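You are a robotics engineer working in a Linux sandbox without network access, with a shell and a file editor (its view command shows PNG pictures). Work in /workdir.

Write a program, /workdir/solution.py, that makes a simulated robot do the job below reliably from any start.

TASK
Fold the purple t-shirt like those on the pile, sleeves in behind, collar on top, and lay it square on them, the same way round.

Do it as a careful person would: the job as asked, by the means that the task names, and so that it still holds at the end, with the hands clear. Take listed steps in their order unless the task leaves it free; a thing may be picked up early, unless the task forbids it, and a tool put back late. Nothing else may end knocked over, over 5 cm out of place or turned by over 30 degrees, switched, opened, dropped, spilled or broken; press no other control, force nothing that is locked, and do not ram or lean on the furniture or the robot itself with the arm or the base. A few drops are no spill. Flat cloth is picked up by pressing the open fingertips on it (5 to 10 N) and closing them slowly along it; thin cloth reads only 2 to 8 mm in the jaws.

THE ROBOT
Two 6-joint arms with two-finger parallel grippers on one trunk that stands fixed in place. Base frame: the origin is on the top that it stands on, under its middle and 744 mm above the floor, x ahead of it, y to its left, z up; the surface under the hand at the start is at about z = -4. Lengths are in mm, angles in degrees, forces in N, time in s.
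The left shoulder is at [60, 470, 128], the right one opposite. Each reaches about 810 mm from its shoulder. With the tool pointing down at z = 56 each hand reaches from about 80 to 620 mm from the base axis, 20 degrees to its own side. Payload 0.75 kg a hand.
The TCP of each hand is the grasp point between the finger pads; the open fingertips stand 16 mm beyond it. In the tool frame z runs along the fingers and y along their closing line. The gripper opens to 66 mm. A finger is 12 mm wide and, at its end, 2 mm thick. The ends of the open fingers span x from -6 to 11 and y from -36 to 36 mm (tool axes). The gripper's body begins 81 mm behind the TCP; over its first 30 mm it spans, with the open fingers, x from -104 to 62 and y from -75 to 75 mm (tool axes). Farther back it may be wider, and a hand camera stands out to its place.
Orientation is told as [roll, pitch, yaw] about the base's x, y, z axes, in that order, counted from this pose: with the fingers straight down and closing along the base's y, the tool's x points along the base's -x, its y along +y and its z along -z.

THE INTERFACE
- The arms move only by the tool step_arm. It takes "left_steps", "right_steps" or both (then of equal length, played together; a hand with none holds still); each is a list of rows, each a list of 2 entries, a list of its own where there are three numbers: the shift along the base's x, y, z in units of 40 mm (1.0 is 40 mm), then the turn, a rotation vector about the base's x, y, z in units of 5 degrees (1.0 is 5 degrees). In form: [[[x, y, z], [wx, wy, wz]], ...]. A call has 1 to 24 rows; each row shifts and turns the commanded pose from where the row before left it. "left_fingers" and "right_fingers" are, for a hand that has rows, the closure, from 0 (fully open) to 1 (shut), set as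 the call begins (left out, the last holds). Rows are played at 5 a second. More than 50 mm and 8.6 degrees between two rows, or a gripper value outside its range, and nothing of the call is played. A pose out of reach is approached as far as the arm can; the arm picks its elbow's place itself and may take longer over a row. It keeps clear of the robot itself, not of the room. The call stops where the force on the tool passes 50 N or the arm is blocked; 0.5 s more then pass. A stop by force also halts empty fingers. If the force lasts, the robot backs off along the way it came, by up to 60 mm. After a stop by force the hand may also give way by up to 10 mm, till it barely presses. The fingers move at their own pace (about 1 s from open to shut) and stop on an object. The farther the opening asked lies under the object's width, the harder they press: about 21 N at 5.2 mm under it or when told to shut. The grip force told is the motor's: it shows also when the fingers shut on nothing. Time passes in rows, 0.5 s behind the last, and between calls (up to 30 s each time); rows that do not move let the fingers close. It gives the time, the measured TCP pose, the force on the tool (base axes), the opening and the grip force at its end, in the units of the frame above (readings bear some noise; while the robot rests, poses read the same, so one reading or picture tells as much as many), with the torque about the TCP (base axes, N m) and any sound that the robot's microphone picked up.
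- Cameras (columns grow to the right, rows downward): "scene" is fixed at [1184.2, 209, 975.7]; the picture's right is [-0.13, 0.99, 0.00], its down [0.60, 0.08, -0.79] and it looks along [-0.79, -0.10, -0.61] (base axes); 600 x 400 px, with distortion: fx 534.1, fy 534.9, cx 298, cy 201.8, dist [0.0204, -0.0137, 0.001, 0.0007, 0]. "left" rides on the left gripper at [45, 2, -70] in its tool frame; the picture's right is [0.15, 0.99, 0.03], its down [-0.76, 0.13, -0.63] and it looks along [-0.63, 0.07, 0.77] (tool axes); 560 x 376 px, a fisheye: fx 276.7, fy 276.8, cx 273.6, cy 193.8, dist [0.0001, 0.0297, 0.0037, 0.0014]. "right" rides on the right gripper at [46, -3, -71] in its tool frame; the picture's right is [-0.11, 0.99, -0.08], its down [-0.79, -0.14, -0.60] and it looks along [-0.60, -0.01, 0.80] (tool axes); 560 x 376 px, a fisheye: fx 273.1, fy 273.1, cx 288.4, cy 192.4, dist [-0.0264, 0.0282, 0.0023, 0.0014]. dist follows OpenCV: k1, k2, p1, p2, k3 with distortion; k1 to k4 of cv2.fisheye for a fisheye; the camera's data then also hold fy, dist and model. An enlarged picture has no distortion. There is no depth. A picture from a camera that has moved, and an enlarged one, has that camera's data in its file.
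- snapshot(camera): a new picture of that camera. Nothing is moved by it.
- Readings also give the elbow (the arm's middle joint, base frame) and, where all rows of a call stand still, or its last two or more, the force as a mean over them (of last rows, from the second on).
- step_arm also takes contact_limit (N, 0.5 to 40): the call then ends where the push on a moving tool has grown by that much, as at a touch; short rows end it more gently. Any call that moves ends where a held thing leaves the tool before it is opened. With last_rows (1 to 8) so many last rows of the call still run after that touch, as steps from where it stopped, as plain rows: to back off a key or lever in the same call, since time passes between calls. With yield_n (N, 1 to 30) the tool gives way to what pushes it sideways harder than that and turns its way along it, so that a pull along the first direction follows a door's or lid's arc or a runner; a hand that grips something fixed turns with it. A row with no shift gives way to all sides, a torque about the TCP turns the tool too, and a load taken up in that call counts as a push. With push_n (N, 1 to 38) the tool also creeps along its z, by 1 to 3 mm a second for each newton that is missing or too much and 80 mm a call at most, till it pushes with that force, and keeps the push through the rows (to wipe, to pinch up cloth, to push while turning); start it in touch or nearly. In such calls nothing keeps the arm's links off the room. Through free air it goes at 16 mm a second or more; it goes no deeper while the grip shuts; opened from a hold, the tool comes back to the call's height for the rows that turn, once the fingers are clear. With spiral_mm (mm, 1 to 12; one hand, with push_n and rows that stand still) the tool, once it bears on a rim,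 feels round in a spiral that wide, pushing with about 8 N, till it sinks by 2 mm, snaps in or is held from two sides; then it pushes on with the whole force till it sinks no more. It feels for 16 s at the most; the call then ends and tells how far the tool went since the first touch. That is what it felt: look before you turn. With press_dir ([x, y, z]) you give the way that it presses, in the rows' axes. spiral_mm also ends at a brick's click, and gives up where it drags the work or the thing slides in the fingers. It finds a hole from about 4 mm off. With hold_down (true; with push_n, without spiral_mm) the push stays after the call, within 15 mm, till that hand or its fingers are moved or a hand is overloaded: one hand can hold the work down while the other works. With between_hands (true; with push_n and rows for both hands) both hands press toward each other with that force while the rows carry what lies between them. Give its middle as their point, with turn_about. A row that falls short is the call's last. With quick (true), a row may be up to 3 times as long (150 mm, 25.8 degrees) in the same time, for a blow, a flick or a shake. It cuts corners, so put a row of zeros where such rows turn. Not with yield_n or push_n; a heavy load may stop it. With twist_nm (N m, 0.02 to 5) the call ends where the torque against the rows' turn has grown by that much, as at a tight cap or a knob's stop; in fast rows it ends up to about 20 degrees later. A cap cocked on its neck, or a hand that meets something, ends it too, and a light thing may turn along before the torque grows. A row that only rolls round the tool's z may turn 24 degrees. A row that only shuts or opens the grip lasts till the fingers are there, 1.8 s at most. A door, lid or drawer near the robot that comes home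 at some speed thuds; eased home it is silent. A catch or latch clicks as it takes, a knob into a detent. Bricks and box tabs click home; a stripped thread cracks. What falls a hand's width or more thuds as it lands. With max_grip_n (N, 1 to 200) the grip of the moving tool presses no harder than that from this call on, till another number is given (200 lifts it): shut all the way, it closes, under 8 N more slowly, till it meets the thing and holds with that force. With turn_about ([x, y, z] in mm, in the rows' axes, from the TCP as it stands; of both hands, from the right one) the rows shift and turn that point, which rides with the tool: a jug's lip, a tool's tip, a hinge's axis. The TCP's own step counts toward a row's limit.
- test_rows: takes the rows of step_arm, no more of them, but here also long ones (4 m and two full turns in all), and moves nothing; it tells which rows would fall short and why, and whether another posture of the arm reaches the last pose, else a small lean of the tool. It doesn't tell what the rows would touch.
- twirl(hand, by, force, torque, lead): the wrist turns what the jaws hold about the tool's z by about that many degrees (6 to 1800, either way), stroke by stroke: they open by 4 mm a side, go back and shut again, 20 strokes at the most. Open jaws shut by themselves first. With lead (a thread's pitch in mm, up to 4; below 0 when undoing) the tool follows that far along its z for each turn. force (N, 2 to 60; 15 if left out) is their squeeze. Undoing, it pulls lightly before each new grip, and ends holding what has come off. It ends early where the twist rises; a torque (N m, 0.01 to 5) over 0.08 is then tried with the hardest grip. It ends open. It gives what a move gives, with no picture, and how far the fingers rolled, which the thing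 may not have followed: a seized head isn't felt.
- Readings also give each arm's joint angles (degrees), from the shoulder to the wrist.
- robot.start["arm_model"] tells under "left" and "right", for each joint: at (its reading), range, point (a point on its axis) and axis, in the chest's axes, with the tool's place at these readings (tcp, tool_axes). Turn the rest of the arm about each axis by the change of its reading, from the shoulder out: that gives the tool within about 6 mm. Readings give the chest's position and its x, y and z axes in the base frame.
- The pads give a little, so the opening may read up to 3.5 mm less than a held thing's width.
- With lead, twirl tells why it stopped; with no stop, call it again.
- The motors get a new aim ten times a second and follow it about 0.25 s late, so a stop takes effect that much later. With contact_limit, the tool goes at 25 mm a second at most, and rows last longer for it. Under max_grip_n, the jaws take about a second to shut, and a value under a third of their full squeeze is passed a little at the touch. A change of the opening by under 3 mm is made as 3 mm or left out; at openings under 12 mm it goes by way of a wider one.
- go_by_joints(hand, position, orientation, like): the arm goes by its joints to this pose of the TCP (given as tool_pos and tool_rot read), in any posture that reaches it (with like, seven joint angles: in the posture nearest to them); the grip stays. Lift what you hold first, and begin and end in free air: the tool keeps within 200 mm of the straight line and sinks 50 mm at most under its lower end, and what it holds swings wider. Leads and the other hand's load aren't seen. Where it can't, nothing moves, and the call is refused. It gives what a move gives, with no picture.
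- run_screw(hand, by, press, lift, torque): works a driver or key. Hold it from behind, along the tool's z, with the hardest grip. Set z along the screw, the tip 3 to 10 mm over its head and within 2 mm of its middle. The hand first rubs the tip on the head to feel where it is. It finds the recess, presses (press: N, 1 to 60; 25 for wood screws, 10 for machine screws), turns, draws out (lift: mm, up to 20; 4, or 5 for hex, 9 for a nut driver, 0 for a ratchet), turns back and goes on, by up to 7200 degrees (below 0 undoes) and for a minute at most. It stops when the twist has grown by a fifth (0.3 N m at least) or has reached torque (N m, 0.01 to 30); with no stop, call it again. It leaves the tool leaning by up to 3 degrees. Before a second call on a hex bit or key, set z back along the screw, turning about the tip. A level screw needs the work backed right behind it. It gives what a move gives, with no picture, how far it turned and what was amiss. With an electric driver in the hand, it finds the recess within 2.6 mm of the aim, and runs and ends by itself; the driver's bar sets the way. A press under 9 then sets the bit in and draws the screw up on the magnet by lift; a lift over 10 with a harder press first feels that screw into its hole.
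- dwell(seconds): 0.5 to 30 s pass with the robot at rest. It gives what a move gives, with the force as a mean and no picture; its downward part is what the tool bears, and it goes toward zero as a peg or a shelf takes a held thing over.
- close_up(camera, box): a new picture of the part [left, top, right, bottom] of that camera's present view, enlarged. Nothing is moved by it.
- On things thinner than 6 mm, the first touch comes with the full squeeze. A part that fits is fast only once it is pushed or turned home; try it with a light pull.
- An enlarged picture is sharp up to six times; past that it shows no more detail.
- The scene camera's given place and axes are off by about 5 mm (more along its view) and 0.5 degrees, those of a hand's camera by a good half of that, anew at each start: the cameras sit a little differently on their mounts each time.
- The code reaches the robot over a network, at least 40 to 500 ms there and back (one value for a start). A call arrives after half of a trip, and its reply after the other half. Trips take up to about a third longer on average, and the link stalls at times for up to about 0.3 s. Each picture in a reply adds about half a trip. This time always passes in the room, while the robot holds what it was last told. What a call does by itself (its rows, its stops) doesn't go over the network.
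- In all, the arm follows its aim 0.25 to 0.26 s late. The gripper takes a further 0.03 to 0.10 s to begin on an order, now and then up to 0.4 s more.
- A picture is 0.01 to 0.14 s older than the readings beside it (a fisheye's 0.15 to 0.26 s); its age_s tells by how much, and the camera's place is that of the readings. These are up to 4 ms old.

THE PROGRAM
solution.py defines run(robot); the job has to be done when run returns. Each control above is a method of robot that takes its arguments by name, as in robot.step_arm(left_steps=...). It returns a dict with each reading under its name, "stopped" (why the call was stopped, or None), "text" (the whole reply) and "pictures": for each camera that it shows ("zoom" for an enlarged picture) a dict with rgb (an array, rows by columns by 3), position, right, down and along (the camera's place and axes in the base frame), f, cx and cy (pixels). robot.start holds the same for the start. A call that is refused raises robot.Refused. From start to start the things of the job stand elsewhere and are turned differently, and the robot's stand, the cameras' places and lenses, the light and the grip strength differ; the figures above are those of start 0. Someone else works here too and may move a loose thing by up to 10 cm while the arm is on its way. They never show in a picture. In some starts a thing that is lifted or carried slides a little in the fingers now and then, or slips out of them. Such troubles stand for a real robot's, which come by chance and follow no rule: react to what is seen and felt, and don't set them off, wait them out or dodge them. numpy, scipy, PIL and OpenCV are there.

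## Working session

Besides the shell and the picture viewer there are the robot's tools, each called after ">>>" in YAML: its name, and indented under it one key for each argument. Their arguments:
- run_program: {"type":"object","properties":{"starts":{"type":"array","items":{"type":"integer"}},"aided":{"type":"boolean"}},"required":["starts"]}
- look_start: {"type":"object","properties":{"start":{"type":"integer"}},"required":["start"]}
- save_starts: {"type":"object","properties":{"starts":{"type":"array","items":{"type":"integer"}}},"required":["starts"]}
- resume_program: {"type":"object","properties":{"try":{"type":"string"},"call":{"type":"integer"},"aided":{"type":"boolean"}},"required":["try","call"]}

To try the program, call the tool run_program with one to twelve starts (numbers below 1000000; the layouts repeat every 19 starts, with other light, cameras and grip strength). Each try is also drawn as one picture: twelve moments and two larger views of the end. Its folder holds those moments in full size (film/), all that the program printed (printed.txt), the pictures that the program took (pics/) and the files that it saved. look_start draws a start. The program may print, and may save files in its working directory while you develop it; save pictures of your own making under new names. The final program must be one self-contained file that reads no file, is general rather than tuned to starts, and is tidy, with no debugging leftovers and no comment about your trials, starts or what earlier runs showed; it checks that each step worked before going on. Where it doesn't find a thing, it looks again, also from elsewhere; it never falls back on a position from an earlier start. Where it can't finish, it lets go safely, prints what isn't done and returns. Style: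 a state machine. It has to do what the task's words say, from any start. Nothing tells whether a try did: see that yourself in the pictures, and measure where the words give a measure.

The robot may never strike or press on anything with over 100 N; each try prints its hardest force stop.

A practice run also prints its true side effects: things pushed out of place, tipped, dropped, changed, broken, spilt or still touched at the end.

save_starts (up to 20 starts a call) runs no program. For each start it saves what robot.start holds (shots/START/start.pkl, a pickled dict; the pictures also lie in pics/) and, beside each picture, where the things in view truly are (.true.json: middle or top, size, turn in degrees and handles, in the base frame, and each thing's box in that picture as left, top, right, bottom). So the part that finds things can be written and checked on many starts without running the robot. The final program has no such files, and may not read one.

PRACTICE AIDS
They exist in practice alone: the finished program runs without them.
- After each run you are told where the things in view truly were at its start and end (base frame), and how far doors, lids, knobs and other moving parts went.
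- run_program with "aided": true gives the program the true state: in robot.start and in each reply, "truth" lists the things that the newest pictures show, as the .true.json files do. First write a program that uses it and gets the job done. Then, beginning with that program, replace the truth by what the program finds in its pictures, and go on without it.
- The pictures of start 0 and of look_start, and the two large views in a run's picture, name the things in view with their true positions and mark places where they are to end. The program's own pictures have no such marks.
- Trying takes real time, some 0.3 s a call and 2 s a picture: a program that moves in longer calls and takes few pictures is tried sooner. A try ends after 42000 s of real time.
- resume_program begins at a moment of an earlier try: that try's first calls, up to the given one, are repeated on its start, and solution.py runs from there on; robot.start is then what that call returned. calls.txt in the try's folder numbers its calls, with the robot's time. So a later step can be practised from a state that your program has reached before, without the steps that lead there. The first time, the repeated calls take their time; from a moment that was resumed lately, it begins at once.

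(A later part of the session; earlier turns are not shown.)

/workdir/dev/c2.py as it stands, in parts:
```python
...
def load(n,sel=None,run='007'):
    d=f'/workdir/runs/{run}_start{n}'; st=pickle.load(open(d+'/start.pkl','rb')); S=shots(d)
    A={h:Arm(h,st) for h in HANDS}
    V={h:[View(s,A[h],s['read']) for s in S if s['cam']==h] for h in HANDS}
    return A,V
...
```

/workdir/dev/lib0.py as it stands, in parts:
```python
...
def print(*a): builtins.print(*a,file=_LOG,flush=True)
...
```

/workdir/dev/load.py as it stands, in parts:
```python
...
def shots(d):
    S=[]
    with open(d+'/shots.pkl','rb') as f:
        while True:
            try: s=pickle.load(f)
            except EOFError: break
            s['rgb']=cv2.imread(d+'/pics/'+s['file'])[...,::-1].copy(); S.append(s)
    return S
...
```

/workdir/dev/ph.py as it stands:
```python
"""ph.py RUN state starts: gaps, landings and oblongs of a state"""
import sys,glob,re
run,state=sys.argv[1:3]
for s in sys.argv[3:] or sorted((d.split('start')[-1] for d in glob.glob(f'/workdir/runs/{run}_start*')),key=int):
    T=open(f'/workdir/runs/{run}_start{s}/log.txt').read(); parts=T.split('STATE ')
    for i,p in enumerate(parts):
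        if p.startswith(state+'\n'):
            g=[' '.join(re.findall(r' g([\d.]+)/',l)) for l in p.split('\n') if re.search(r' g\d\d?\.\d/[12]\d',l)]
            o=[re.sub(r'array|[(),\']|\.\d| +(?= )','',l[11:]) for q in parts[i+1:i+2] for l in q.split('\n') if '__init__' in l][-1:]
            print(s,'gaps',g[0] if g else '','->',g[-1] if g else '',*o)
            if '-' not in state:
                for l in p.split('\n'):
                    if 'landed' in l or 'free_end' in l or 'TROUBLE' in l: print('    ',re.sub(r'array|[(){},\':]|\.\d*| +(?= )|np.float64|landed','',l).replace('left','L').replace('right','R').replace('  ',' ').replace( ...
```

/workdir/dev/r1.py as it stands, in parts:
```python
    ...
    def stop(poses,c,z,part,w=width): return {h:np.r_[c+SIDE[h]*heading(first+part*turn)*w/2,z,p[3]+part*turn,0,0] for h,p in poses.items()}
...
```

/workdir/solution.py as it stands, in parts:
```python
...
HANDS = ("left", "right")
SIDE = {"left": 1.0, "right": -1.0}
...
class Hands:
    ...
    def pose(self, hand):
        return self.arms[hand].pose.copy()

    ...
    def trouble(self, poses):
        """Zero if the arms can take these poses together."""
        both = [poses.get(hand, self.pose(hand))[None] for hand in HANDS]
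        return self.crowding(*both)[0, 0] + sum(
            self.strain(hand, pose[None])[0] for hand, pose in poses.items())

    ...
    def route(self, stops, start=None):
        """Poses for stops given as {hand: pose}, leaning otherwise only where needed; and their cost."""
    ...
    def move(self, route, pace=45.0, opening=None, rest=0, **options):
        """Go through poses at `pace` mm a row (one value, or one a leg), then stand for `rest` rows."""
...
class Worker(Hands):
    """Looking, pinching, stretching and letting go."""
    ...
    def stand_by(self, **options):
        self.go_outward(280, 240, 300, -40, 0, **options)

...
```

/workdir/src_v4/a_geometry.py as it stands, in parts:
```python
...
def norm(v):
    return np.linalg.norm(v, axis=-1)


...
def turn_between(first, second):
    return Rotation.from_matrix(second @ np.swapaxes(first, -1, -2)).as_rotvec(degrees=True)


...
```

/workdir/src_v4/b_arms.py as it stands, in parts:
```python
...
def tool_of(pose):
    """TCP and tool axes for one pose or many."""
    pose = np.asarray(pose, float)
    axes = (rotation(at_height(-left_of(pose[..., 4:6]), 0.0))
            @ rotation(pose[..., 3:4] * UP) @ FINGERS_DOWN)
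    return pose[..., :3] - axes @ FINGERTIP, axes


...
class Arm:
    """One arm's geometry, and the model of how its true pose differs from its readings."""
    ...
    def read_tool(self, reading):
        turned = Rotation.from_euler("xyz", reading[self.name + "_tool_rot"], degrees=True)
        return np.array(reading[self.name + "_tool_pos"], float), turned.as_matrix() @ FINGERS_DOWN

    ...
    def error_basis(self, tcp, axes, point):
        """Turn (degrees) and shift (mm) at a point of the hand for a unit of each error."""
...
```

View /workdir/m.png

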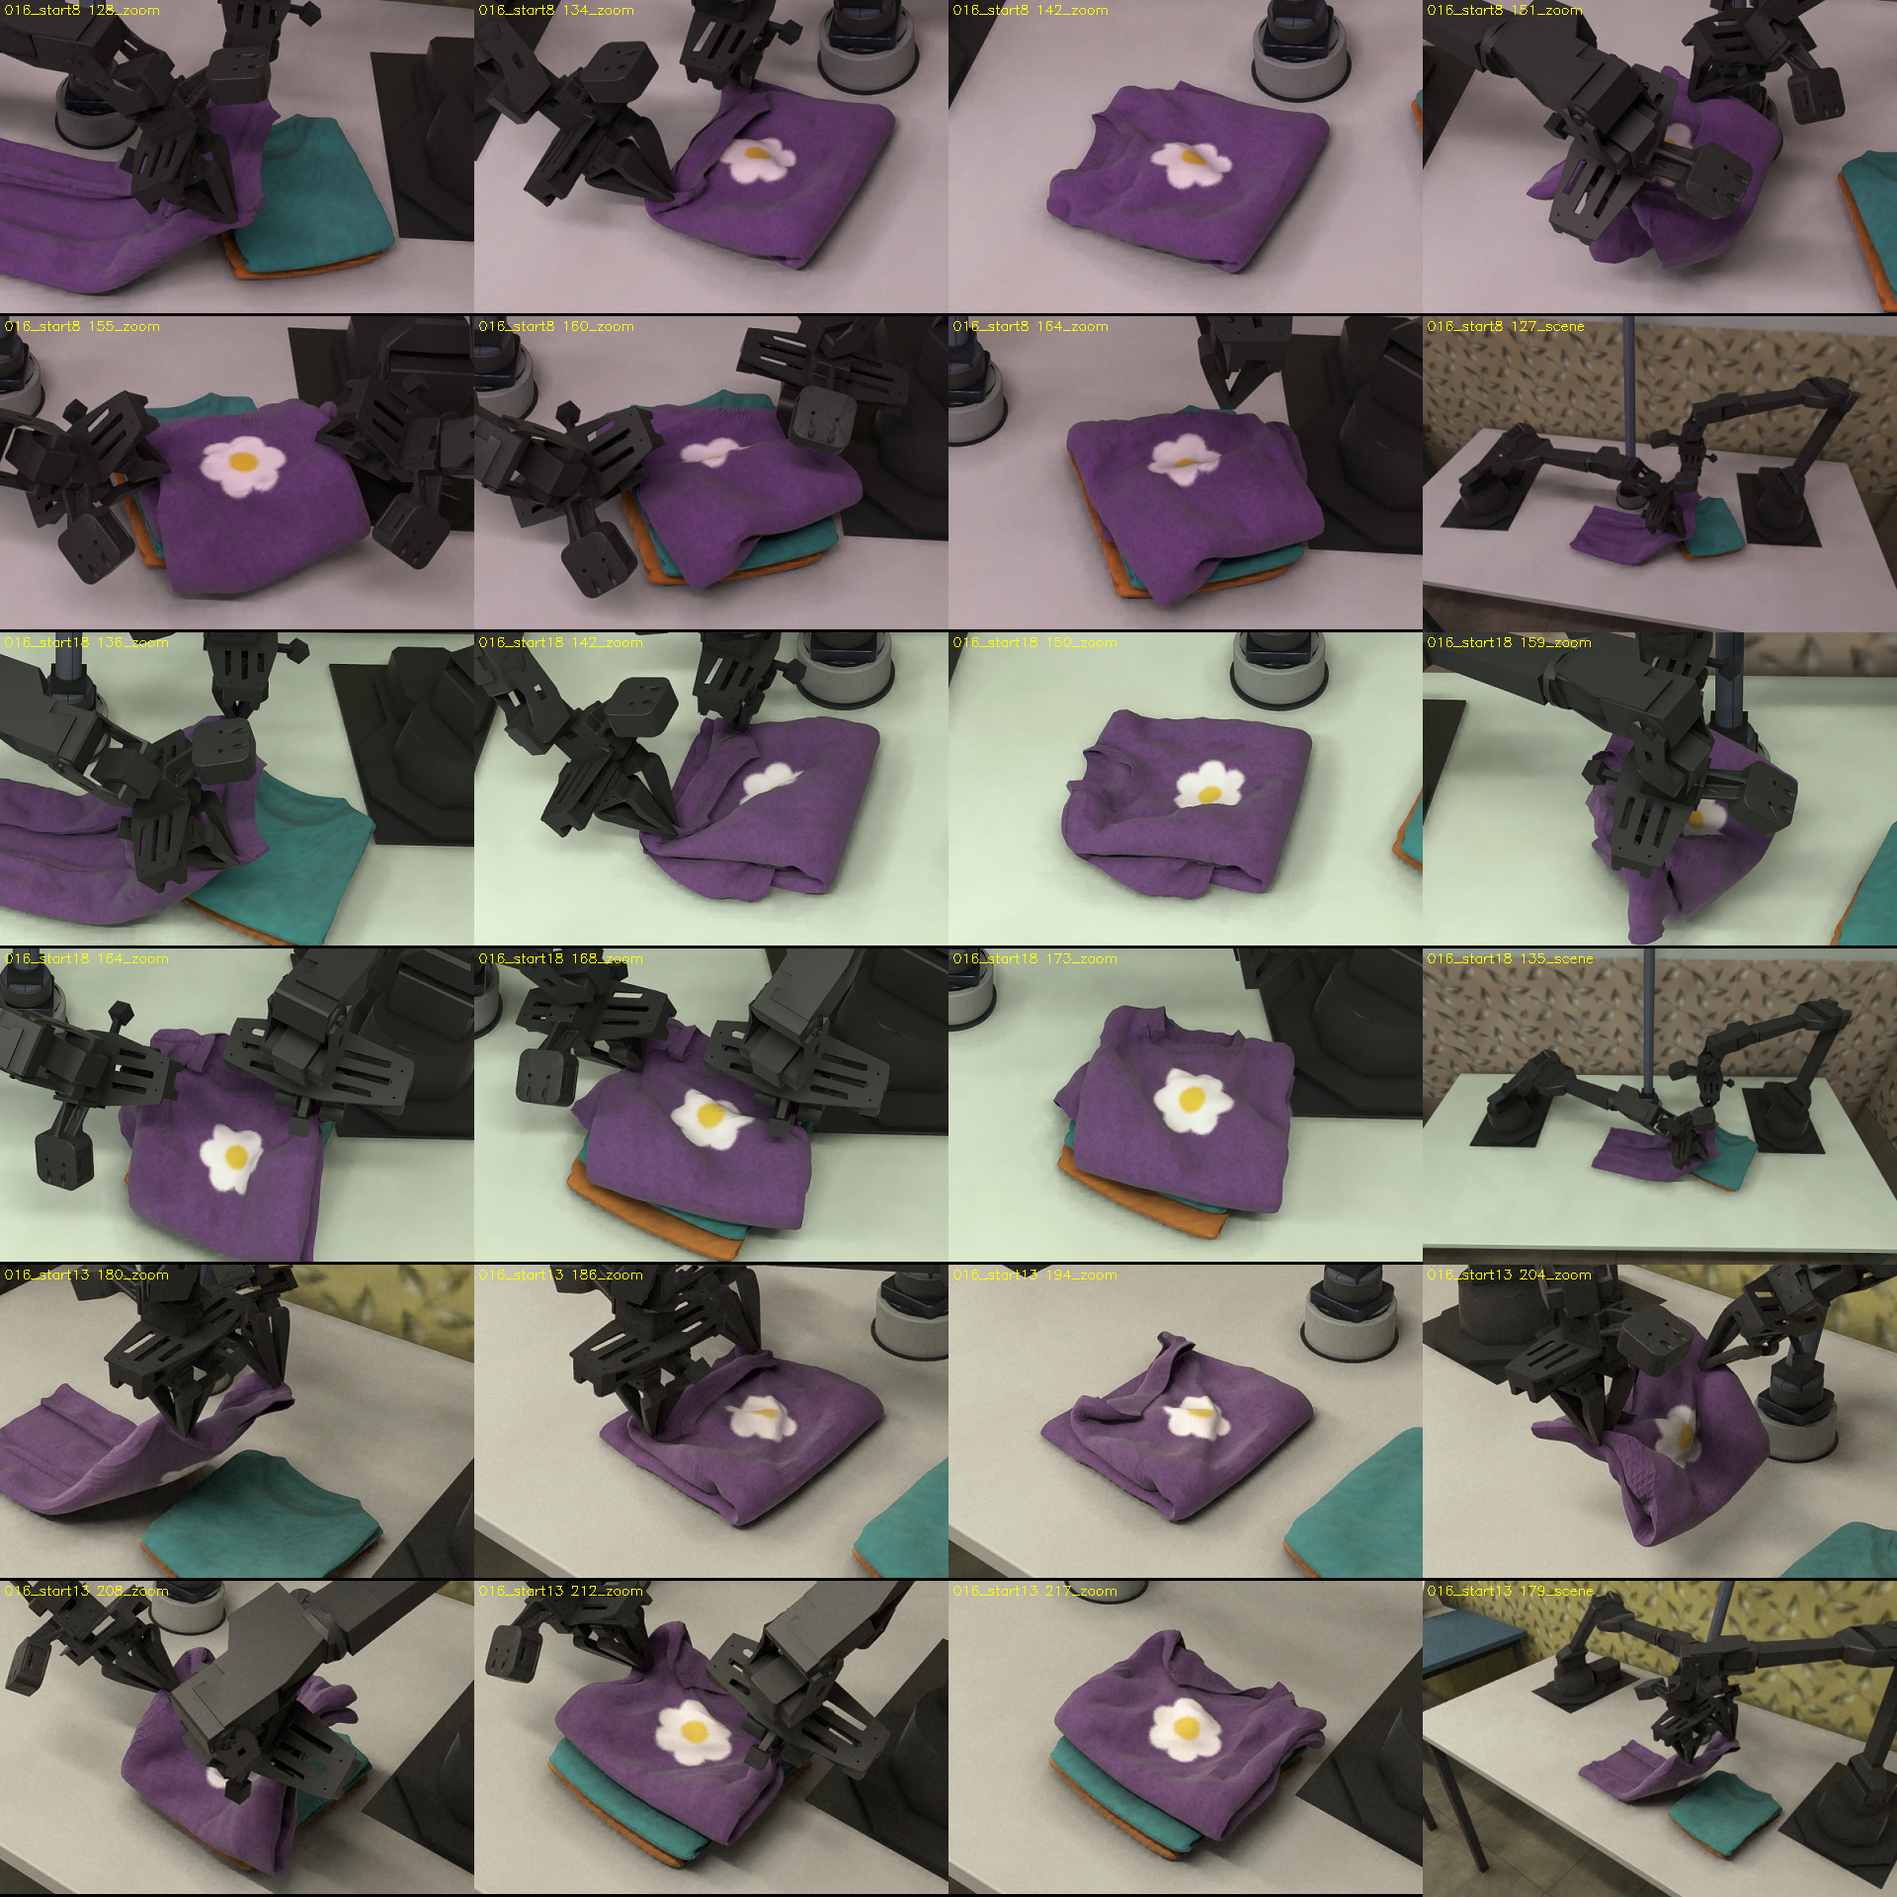

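```bash
cd /workdir/dev && cat > t21.py <<'E'
from load import *
for run in sys.argv[1:]:
  for d in sorted(glob.glob(f'/workdir/runs/{run}_start*'),key=lambda d:int(d.split('start')[-1])):
    T={}
    with open(d+'/shots.pkl','rb') as f:
        while True:
            try: s=pickle.load(f)
            except EOFError: break
            for t in s['truth'] or []:
                if 'purple' in t['name'] and s['tag']: T[s['tag']]=t
    z0=min(c[2] for c in T[min(T)]['own_corners'])
    print(d[14:],' '.join('%s %d/%d'%(k[2:],t['centre'][2]-z0,t['top_z']-z0) for k,t in T.items() if k[2:] not in('start','spread','lay_sideways','fold_first_side')))
print(t)
E
python t21.py 015 016
```

```text
015_start0 fold_second_side 7/31 halve 12/37 stack 57/85
015_start3 fold_second_side 8/31 halve 17/60 setback 16/54
015_start4 fold_second_side 6/35 halve 12/32 stack 53/78
015_start6 fold_second_side 7/44 halve 11/36 stack 50/82
015_start7 fold_second_side 8/44 halve 14/51 stack 58/92
015_start8 fold_second_side 7/32 halve 13/40 stack 51/90
015_start9 fold_second_side 7/41 halve 12/43 stack 49/84
015_start12 fold_second_side 7/37 halve 13/37 stack 59/87
015_start13 fold_second_side 5/35 halve 13/50 stack 56/91
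015_start14 fold_second_side 8/35 halve 15/56 stack 44/79
015_start18 fold_second_side 9/41 halve 14/38 stack 48/84
015_start20 fold_second_side 6/32 halve 13/54 stack 48/81
016_start0 fold_second_side 7/43 halve 14/54 stack 57/88
016_start3 fold_second_side 8/35 halve 15/45 setback 14/44
016_start4 fold_second_side 7/30 halve 13/58 stack 60/95
016_start6 fold_second_side 6/32 halve 13/53 stack 57/83
016_start7 fold_second_side 8/37 halve 15/58 stack 48/105
016_start8 fold_second_side 7/38 halve 12/40 stack 60/95
016_start9 fold_second_side 7/32 halve 14/61 stack 55/101
016_start12 fold_second_side 7/36 halve 14/57 setback 13/53
016_start13 fold_second_side 5/34 halve 12/50 stack 54/95
016_start15 fold_second_side 7/41 halve 14/66 stack 60/112
016_start18 setback 5/29 fold_second_side 8/34 halve 15/53 stack 57/86
016_start20 fold_second_side 6/39 halve 13/58 stack 60/96
{'name': 'purple t-shirt', 'centre': [113.0, -254.0, 54.0], 'corners': [[28.0, -328.0, 65.0], [162.0, -341.0, 67.0], [208.0, -172.0, 56.0], [53.0, -149.0, 47.0]], 'top_z': 90.0, 'own_corners': [[172.0, -256.0, 38.0], [103.0, -291.0, 40.0], [99.0, -259.0, 64.0], [103.0, -201.0, 56.0]], 'lies_open': 0.21, 'neck': [139.0, -262.0, 40.0]}
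```

```bash
cd /workdir && for s in 0 3 4 8 9 12 15 18; do python dev/ph.py 016 halve $s | grep -v TROUBLE | head -3; grep slide_of runs/016_start$s/log.txt | sed 's/.*\] \[\[/   [[/' | tr '\n' ' '; echo; done
```

```text
0 gaps 2.9 3.5 -> 2.9 3.4  [189 187] [250 -0] -89 beyond 3
      L [284 122 -4 -88 -8 -0] [-1 -0 3] R [119 117 -4 91 7 8] [-1 0 7]
      L [291 246 184 -89 0 0 ] [-1 -1 -1 ] R [138 245 184 90 14 54] [2 2 2]
   [[257.0, -279.0, 15.0], [183.0, -279.0, 3.0]]    [[286.0, -47.0, 16.0], [214.0, -52.0, 3.0]] 
3 gaps 3.1 2.5 -> 2.8 2.5  [215 175] [149 -56] -97 beyond 8
      L [101 70 -4 -93 7 -4] [-0 -1 4 ] R [250 62 -4 86 -7 16] [-0 0 13]
      L [147 183 187 -97 7 -4] [ 3 -5 2] R [283 166 187 82 12 38 ] [0 0 1]
   [[190.0, -356.0, 18.0], [128.0, -330.0, 4.0]]    [[175.0, -150.0, 18.0], [118.0, -119.0, 3.0]] 
4 gaps 1.9 4.6 -> 1.9 4.2  [196 192] [220 -61] -104 beyond 16
      L [118 82 -4 -87 8 0] [-0 -0 5] R [285 90 -4 93 -8 15] [-1 0 2]
      L [137 178 181 -89 0 0 ] [ 2 -3 2] R [292 179 181 90 0 48 ] [-2 6 5]
   [[230.0, -292.0, 15.0], [185.0, -313.0, 12.0]]    [[216.0, -103.0, 13.0], [167.0, -120.0, 13.0]] 
8 gaps 4.1 3.0 -> 3.3 3.0  [220 193] [159 -90] -106 beyond 15
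      L [ 86 84 -4 -90 7 -8] [-1 0 7] R [249 82 -4 89 -7 8] [1 2 8]
      L [139 183 182 -95 5 -5] [-2 -4 3] R [290 168 182 84 12 38 ] [ 2 4 -16]
   [[214.0, -314.0, 19.0], [136.0, -309.0, 13.0]]    [[179.0, -139.0, 19.0], [108.0, -120.0, 14.0]] 
9 gaps 2.2 3.8 -> 2.2 3.8  [197 175] [ 204 -101] -82 beyond 10
      L [307 103 -4 -87 -8 -0] [-1 0 5] R [142 95 -4 92 8 0] [-0 -0 0]
      L [291 170 181 -87 0 0 ] [-1 -4 -0 ] R [139 162 181 92 16 27] [ 0 3 -20]
   [[276.0, -286.0, 15.0], [211.0, -283.0, 3.0]]    [[258.0, -137.0, 14.0], [194.0, -137.0, 4.0]] 
12 gaps 3.7 2.0 -> 3.6 1.9  [200 182] [143 -58] -94 beyond 6
      L [ 84 82 -4 -90 8 -8 ] [ 0 -1 6] R [245 82 -4 90 -8 8 ] [0 1 8]
      L [140 188 181 -95 0 0 ] [ 0 -5 1] R [289 173 181 84 0 48 ] [ 0 4 -23]
   [[192.0, -312.0, 10.0], [138.0, -321.0, 7.0]]    [[157.0, -134.0, 10.0], [103.0, -137.0, 5.0]] 
15 gaps 3.8 3.8 -> 3.6 3.8  [185 186] [218 -18] -95 beyond 11
      L [273 114 -4 -89 -8 -0 ] [-0 -0 6] R [118 114 -4 90 8 12 ] [-0 -0 9 ]
      L [286 228 176 -91 0 0 ] [ 1 -2 2] R [143 232 176 88 12 46] [0 2 6]
   [[241.0, -274.0, 19.0], [176.0, -269.0, 16.0]]    [[245.0, -74.0, 20.0], [182.0, -68.0, 16.0]] 
18 gaps 3.5 2.3 -> 3.1 2.3  [215 195] [186 -84] -99 beyond 15
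      L [149 71 -4 -96 8 -0] [ 0 -0 7] R [315 52 -4 83 -7 8] [ 2 -0 12]
      L [171 181 185 -96 0 0 ] [ 0 -4 3 ] R [325 163 185 83 0 48 ] [ 0 6 -23]
   [[223.0, -344.0, 19.0], [161.0, -329.0, 3.0]]    [[193.0, -147.0, 19.0], [134.0, -127.0, 2.0]] 
```

```bash
cd /workdir && sed -n 40,44p runs/016_start8/calls.txt | cut -c1-300; cat > dev/x2.py <<'E'
def run(robot):
    H=Worker(robot); rng=np.random.default_rng(1); D=[]
    pickle.dump({k:v for k,v in robot.start.items()},open('start.pkl','wb'))
    H.stand_by()
    for i in range(36):
        while True:
            if i%3==0:
                y=rng.uniform(-220,220); stop={h:np.r_[rng.uniform(170,380),y+SIDE[h]*110,rng.uniform(130,330),-SIDE[h]*60+rng.uniform(-50,50),rng.uniform(-25,25,2)] for h in HANDS}
            else: stop={h:H.pose(h)+np.r_[rng.uniform(-35,35,3),rng.uniform(-12,12,3)] for h in HANDS}
            if min(p[2] for p in stop.values())<115: continue
            r,c=H.route([stop])
            if max(H.trouble({h:H.pose(h)+a*(r[0][h]-H.pose(h)) for h in HANDS}) for a in (.25,.5,.75,1))==0: break
        last={h:H.pose(h) for h in HANDS}
        H.move(r,pace=45 if i%3==0 else 20)
        D.append((last,r[0],{h:H.arms[h].commanded for h in HANDS},{k:v for k,v in H.reading.items() if k!='pictures'}))
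        pickle.dump(D,open('lag.pkl','wb'))
E
cat src/*.py dev/dbg.py dev/x2.py > solution.py; python -c "import solution"
```

```text
40 41.5 s step_arm
41 47.5 s step_arm
42 49.1 s step_arm
43 50.7 s step_arm
44 52.9 s step_arm
```

>>> run_program:
  starts: [0,4,9,18]
  aided: true

```text
start 0: the program ran to its end; ended at 67 s after 37 calls; force stops 0; side effects: none; picture: runs/017_start0/film.png
truly, at the start (base frame, mm): purple t-shirt middle [264.0, -166.0, 21.0], its own corners (two of the hem, then the upper outer ends) [[248.0, -156.0, -3.0], [271.0, -219.0, -3.0], [286.0, -258.0, 1.0], [213.0, -81.0, -4.0]], the middle of its top edge [243.0, -279.0, -3.0], 24% lying open; folded t-shirt middle [264.0, 314.0, 27.0], turned 81.0 degrees; folded t-shirt middle [255.0, 316.0, 6.0], turned 78.0 degrees
truly, at the end (base frame, mm): purple t-shirt middle [264.0, -166.0, 21.0], its own corners (two of the hem, then the upper outer ends) [[248.0, -156.0, -3.0], [271.0, -219.0, -3.0], [286.0, -258.0, 1.0], [213.0, -81.0, -4.0]], the middle of its top edge [243.0, -279.0, -3.0], 24% lying open; folded t-shirt middle [264.0, 314.0, 27.0], turned 81.0 degrees; folded t-shirt middle [255.0, 316.0, 6.0], turned 78.0 degrees

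start 4: the program ran to its end; ended at 60 s after 37 calls; force stops 0; side effects: none; picture: runs/017_start4/film.png
truly, at the start (base frame, mm): purple t-shirt middle [282.0, -137.0, 21.0], its own corners (two of the hem, then the upper outer ends) [[267.0, -125.0, -4.0], [283.0, -190.0, -4.0], [293.0, -231.0, 0.0], [239.0, -47.0, -4.0]], the middle of its top edge [249.0, -247.0, -4.0], 24% lying open; folded t-shirt middle [183.0, 228.0, 26.0], turned 95.0 degrees; folded t-shirt middle [171.0, 220.0, 5.0], turned 93.0 degrees
truly, at the end (base frame, mm): purple t-shirt middle [282.0, -137.0, 21.0], its own corners (two of the hem, then the upper outer ends) [[267.0, -125.0, -4.0], [283.0, -190.0, -4.0], [293.0, -231.0, 0.0], [239.0, -47.0, -4.0]], the middle of its top edge [249.0, -247.0, -4.0], 24% lying open; folded t-shirt middle [183.0, 228.0, 26.0], turned 95.0 degrees; folded t-shirt middle [171.0, 220.0, 5.0], turned 93.0 degrees

start 9: the program ran to its end; ended at 59 s after 37 calls; force stops 0; side effects: none; picture: runs/017_start9/film.png
truly, at the start (base frame, mm): purple t-shirt middle [216.0, -266.0, 16.0], its own corners (two of the hem, then the upper outer ends) [[198.0, -259.0, -9.0], [231.0, -317.0, -8.0], [252.0, -354.0, -4.0], [151.0, -191.0, -9.0]], the middle of its top edge [214.0, -381.0, -8.0], 24% lying open; folded t-shirt middle [168.0, 229.0, 21.0], turned 113.0 degrees; folded t-shirt middle [160.0, 217.0, 0.0], turned 110.0 degrees
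truly, at the end (base frame, mm): purple t-shirt middle [216.0, -266.0, 16.0], its own corners (two of the hem, then the upper outer ends) [[198.0, -259.0, -9.0], [231.0, -317.0, -8.0], [252.0, -354.0, -4.0], [151.0, -191.0, -9.0]], the middle of its top edge [214.0, -381.0, -8.0], 24% lying open; folded t-shirt middle [168.0, 229.0, 21.0], turned 113.0 degrees; folded t-shirt middle [160.0, 217.0, 0.0], turned 110.0 degrees

start 18: the program ran to its end; ended at 60 s after 37 calls; force stops 0; side effects: none; picture: runs/017_start18/film.png
truly, at the start (base frame, mm): purple t-shirt middle [223.0, -172.0, 21.0], its own corners (two of the hem, then the upper outer ends) [[205.0, -166.0, -3.0], [242.0, -222.0, -3.0], [266.0, -257.0, 1.0], [153.0, -103.0, -4.0]], the middle of its top edge [230.0, -287.0, -3.0], 24% lying open; folded t-shirt middle [200.0, 238.0, 27.0], turned 64.0 degrees; folded t-shirt middle [191.0, 234.0, 5.0], turned 61.0 degrees
truly, at the end (base frame, mm): purple t-shirt middle [223.0, -172.0, 21.0], its own corners (two of the hem, then the upper outer ends) [[205.0, -166.0, -3.0], [242.0, -222.0, -3.0], [266.0, -257.0, 1.0], [153.0, -103.0, -4.0]], the middle of its top edge [230.0, -287.0, -3.0], 24% lying open; folded t-shirt middle [200.0, 238.0, 27.0], turned 64.0 degrees; folded t-shirt middle [191.0, 234.0, 5.0], turned 61.0 degrees
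```

```bash
cd /workdir/dev && cat > t22.py <<'E'
from load import *
np.set_printoptions(precision=2)
for s in (0,4,9,18):
    d=f'/workdir/runs/{sys.argv[1]}_start{s}'; st=pickle.load(open(d+'/start.pkl','rb')); D=pickle.load(open(d+'/lag.pkl','rb'))
    for h in HANDS:
        A=Arm(h,st); lag=[];vel=[];load=[];err=[];Bs=[]
        for last,p,cmd,r in D:
            t,a=tool_of(p[h]); B=np.vstack(A.error_basis(t,a,t)); J=B[:,:6]
            t1,a1=A.read_tool(r); lag.append(np.linalg.solve(J,np.r_[turn_between(a,a1),t1-t])); err.append(t1-t)
            t0,a0=tool_of(p[h]+.15*(last[h]-p[h])); vel.append(np.linalg.solve(J,np.r_[turn_between(a0,a),t-t0])/.15)
            load.append([norm(B[:3,6]),norm(B[:3,7])]); Bs.append(J[3:])
        lag,vel,load,err=map(np.array,(lag,vel,load,err)); out=[]; res=[]
        for j in range(6):
            X=np.column_stack([np.tanh(vel[:,j]/1.0)]+([load[:,j-1]] if j in(1,2) else []))
            c=np.linalg.lstsq(X,lag[:,j],rcond=None)[0]; r=lag[:,j]-X@c; res.append(r); out.append('%s(%.2f)'%(c,r.std()))
        print(s,h[0],*out,'| err',err.mean(0).round(0),err.std(0).round(1),'->',np.einsum('nij,jn->ni',np.array(Bs),np.array(res)).std(0).round(1))
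E
python t22.py 017
```

```text
0 l [-0.27](0.24) [-0.84  0.5 ](0.46) [-0.64  0.36](0.65) [-0.46](0.49) [-0.2](0.54) [-0.21](0.36) | err [-0. -1. -4.] [2.1 3.  5.9] -> [1.3 1.5 3.7]
0 r [-0.19](0.29) [-1.06  0.98](0.35) [-0.5   0.15](0.55) [-0.16](0.49) [-0.21](0.51) [-0.23](0.53) | err [ 0.  1. -7.] [2.1 2.6 8.5] -> [1.3 1.  2.9]
4 l [-0.34](0.30) [-0.93  0.78](0.36) [-0.61 -0.01](0.36) [-0.46](0.52) [-0.28](0.32) [-0.35](0.48) | err [ 1. -1. -3.] [1.9 3.  5.7] -> [1.1 1.1 2.9]
4 r [-0.15](0.22) [-1.11  1.  ](0.35) [-0.49  0.18](0.46) [-0.08](0.55) [-0.36](0.38) [-0.25](0.43) | err [-1.  1. -8.] [1.9 2.7 8.2] -> [0.9 0.9 2.4]
9 l [-0.37](0.34) [-0.93  0.68](0.38) [-0.53  0.1 ](0.51) [-0.45](0.52) [-0.28](0.36) [-0.3](0.44) | err [ 1. -1. -3.] [2.  2.6 6. ] -> [1.4 0.9 3.2]
9 r [-0.1](0.31) [-1.06  0.8 ](0.36) [-0.47  0.34](0.55) [-0.1](0.59) [-0.34](0.55) [-0.14](0.53) | err [-1.  1. -7.] [1.8 2.6 8.2] -> [1.  1.  2.7]
18 l [-0.27](0.35) [-1.    0.73](0.44) [-0.62  0.21](0.44) [-0.44](0.53) [-0.45](0.28) [-0.32](0.42) | err [ 1. -0. -5.] [1.6 2.6 7.2] -> [1.  0.9 4. ]
18 r [-0.2](0.22) [-1.05  0.97](0.44) [-0.51  0.42](0.36) [-0.29](0.53) [-0.33](0.31) [-0.29](0.37) | err [-0.  1. -9.] [2.1 2.6 7.7] -> [0.7 0.9 3.4]
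```

```bash
cd /workdir && for s in 3 18 9; do echo == $s; awk '/STATE halve/,/STATE check_stack/' runs/016_start$s/log.txt | grep -E "^#.*pinch" | grep -v stand_by | sed 's/_m<//; s/ w[0-9]* t[0-9.]*//' | cut -c1-150; done
```

```text
== 3
#104 pinch<halve L [105, 77, 127] F[0.7, 4.8, -0.5] g34.4/0 R [257, 52, 111] F[-3.0, -6.2, -1.0] g33.5/0 
#105 land<_l<pinch L [101, 71, 61] F[0.0, -1.1, 1.5] g34.4/0 R [255, 55, 46] F[1.3, 0.3, 1.9] g33.5/0 
#106 land<_l<pinch L [100, 66, 19] F[-0.4, -0.6, 2.7] g34.4/0 R [253, 58, 20] F[-1.3, -12.1, 20.3] g32.5/0 
#107 press<pinch L [100, 66, 17] F[-1.5, 4.5, 9.8] g34.4/0 R [253, 58, 20] F[-3.6, -12.5, 15.5] g32.5/0 
#108 press<pinch L [100, 66, 17] F[-1.1, 4.2, 10.6] g34.4/0 R [253, 58, 20] F[-2.7, -11.4, 15.6] g32.5/0 
#109 press<pinch L [100, 66, 17] F[-1.7, 4.5, 11.0] g34.4/0 R [253, 58, 20] F[0.1, -4.2, 12.9] g32.9/0 
#110 pinch<halve L [105, 64, 16] F[-1.9, -0.6, 8.6] g3.1/18 R [250, 59, 19] F[3.2, 1.0, 9.6] g2.5/21 
#129 pinch<stack L [82, -65, 112] F[-1.0, 4.4, 0.9] g40.0/0 R [225, -112, 118] F[-2.8, -2.6, -1.1] g39.7/0 
#130 land<_l<pinch L [78, -65, 47] F[0.3, -0.4, 2.1] g40.0/0 R [227, -109, 54] F[1.3, -0.4, 1.3] g39.7/0 
#131 land<_l<pinch L [75, -67, 14] F[0.6, -1.2, 2.8] g40.0/0 R [230, -104, 22] F[-1.6, -2.3, 15.7] g40.6/2 EXTRA ["left hand out of reach, approached 
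#140 pinch<lay_out<spread L [107, 43, 125] F[-1.0, 5.6, -1.3] g43.1/0 R [190, -174, 119] F[-0.9, -1.1, 1.1] g43.4/0 
#141 land<_l<pinch L [106, 42, 58] F[0.0, 0.1, 1.8] g43.1/0 R [192, -170, 53] F[0.0, 0.5, 2.3] g43.4/0 
#142 land<_l<pinch L [107, 42, 21] F[-0.4, -1.2, 1.7] g43.1/0 R [194, -169, 19] F[0.3, -2.2, 17.5] g42.8/0 
#143 press<pinch L [107, 42, 17] F[-0.2, -1.1, 2.4] g43.1/0 R [193, -169, 19] F[-0.4, -2.9, 16.6] g43.1/0 
#144 press<pinch L [107, 41, 15] F[0.4, -0.3, 7.4] g42.8/0 R [193, -170, 20] F[-0.9, -0.1, 7.9] g43.1/0 
#145 pinch<lay_out L [106, 40, 14] F[-0.2, -1.1, 7.3] g6.8/17 R [192, -170, 20] F[2.2, 0.7, 11.2] g3.1/18 
== 18
#103 pinch<halve L [149, 74, 118] F[0.4, 5.5, -0.1] g35.5/0 R [327, 39, 105] F[-5.3, -11.1, -1.8] g33.9/0 EXTRA ['stops so far: 1, the hardest at 61 N
#104 land<_l<pinch L [150, 71, 53] F[-0.1, -1.7, 1.6] g35.5/0 R [326, 42, 41] F[1.1, 1.0, 1.1] g33.9/0 EXTRA ['stops so far: 1, the hardest at 61 N']
#105 land<_l<pinch L [148, 74, 12] F[0.1, -0.9, 2.3] g35.5/0 R [325, 43, 16] F[0.1, -7.1, 22.3] g33.1/0 EXTRA ['stops so far: 1, the hardest at 61 N']
#106 press<pinch L [148, 74, 11] F[-1.3, 2.1, 10.9] g35.5/0 R [325, 43, 16] F[-2.8, -8.5, 20.7] g33.1/0 EXTRA ['stops so far: 1, the hardest at 61 N']
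#107 press<pinch L [148, 74, 11] F[-0.9, 2.3, 11.0] g35.5/0 R [325, 43, 16] F[-4.2, -10.1, 16.5] g33.1/0 EXTRA ['stops so far: 1, the hardest at 61 N'
#108 press<pinch L [148, 74, 11] F[-0.1, -1.4, 11.3] g35.5/0 R [325, 43, 16] F[-4.8, -9.7, 11.5] g33.5/0 EXTRA ['stops so far: 1, the hardest at 61 N'
#109 pinch<halve L [154, 74, 11] F[-0.9, 2.1, 6.3] g3.5/17 R [322, 45, 15] F[6.2, 7.2, 13.6] g2.3/17 EXTRA ['stops so far: 1, the hardest at 61 N']
#128 pinch<stack L [100, -109, 111] F[-1.3, 12.1, -3.3] g39.8/0 R [267, -153, 113] F[-2.0, -2.5, 0.8] g41.0/0 EXTRA ['stops so far: 1, the hardest at 
#129 land<_l<pinch L [98, -110, 46] F[-0.2, -2.7, 2.6] g39.8/0 R [268, -150, 47] F[0.9, 0.8, 1.9] g41.0/0 EXTRA ['stops so far: 1, the hardest at 61 N
#130 land<_l<pinch L [98, -110, 10] F[-0.1, -3.5, 10.4] g39.8/0 R [267, -145, 17] F[1.9, -0.7, 16.3] g40.2/0 EXTRA ['stops so far: 1, the hardest at 6
#131 press<pinch L [98, -110, 10] F[0.5, -3.1, 9.9] g39.8/0 R [267, -145, 17] F[1.6, -0.5, 13.6] g40.2/0 EXTRA ['stops so far: 1, the hardest at 61 N'
#132 pinch<stack L [110, -111, 12] F[-0.4, 8.9, 7.8] g5.9/18 R [252, -141, 18] F[0.9, -0.5, 21.9] g5.9/18 EXTRA ['stops so far: 1, the hardest at 61 N
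== 9
#106 pinch<halve L [314, 112, 110] F[-3.1, 4.3, -0.6] g33.3/0 R [139, 94, 115] F[-1.4, -8.7, -2.3] g33.6/0 
#107 land<_l<pinch L [313, 108, 45] F[1.3, 0.0, 1.8] g33.3/0 R [139, 98, 49] F[-0.7, -0.8, 1.6] g33.6/0 
#108 land<_l<pinch L [311, 109, 8] F[-0.6, 0.3, 13.1] g32.6/0 R [139, 103, 10] F[-2.1, -17.6, 6.9] g33.9/0 
#109 press<pinch L [311, 109, 8] F[-2.1, 2.1, 12.0] g32.6/0 R [139, 103, 10] F[-1.9, -11.5, 7.6] g33.9/0 
#110 pinch<halve L [308, 109, 7] F[3.2, -1.4, 11.4] g2.2/16 R [144, 108, 11] F[-1.4, -4.5, 6.5] g3.8/16 
#129 pinch<stack L [144, -143, 110] F[0.1, 9.5, -1.0] g39.0/0 R [282, -139, 112] F[-3.0, -3.3, -0.4] g38.7/0 
#130 land<_l<pinch L [143, -145, 45] F[-0.4, -0.8, 1.3] g39.0/0 R [283, -133, 48] F[0.1, 0.4, 2.4] g38.7/0 
#131 land<_l<pinch L [143, -148, 16] F[-1.5, -1.8, 15.4] g39.4/0 R [284, -131, 12] F[0.1, -1.7, 8.7] g39.4/1 
#132 press<pinch L [143, -148, 16] F[-1.2, -1.5, 14.7] g39.4/0 R [284, -130, 12] F[0.1, -1.7, 10.1] g39.4/2 
#133 pinch<stack L [156, -147, 18] F[0.5, -8.6, 12.9] g7.7/18 R [276, -132, 13] F[5.4, 0.8, 15.5] g8.3/13 
```

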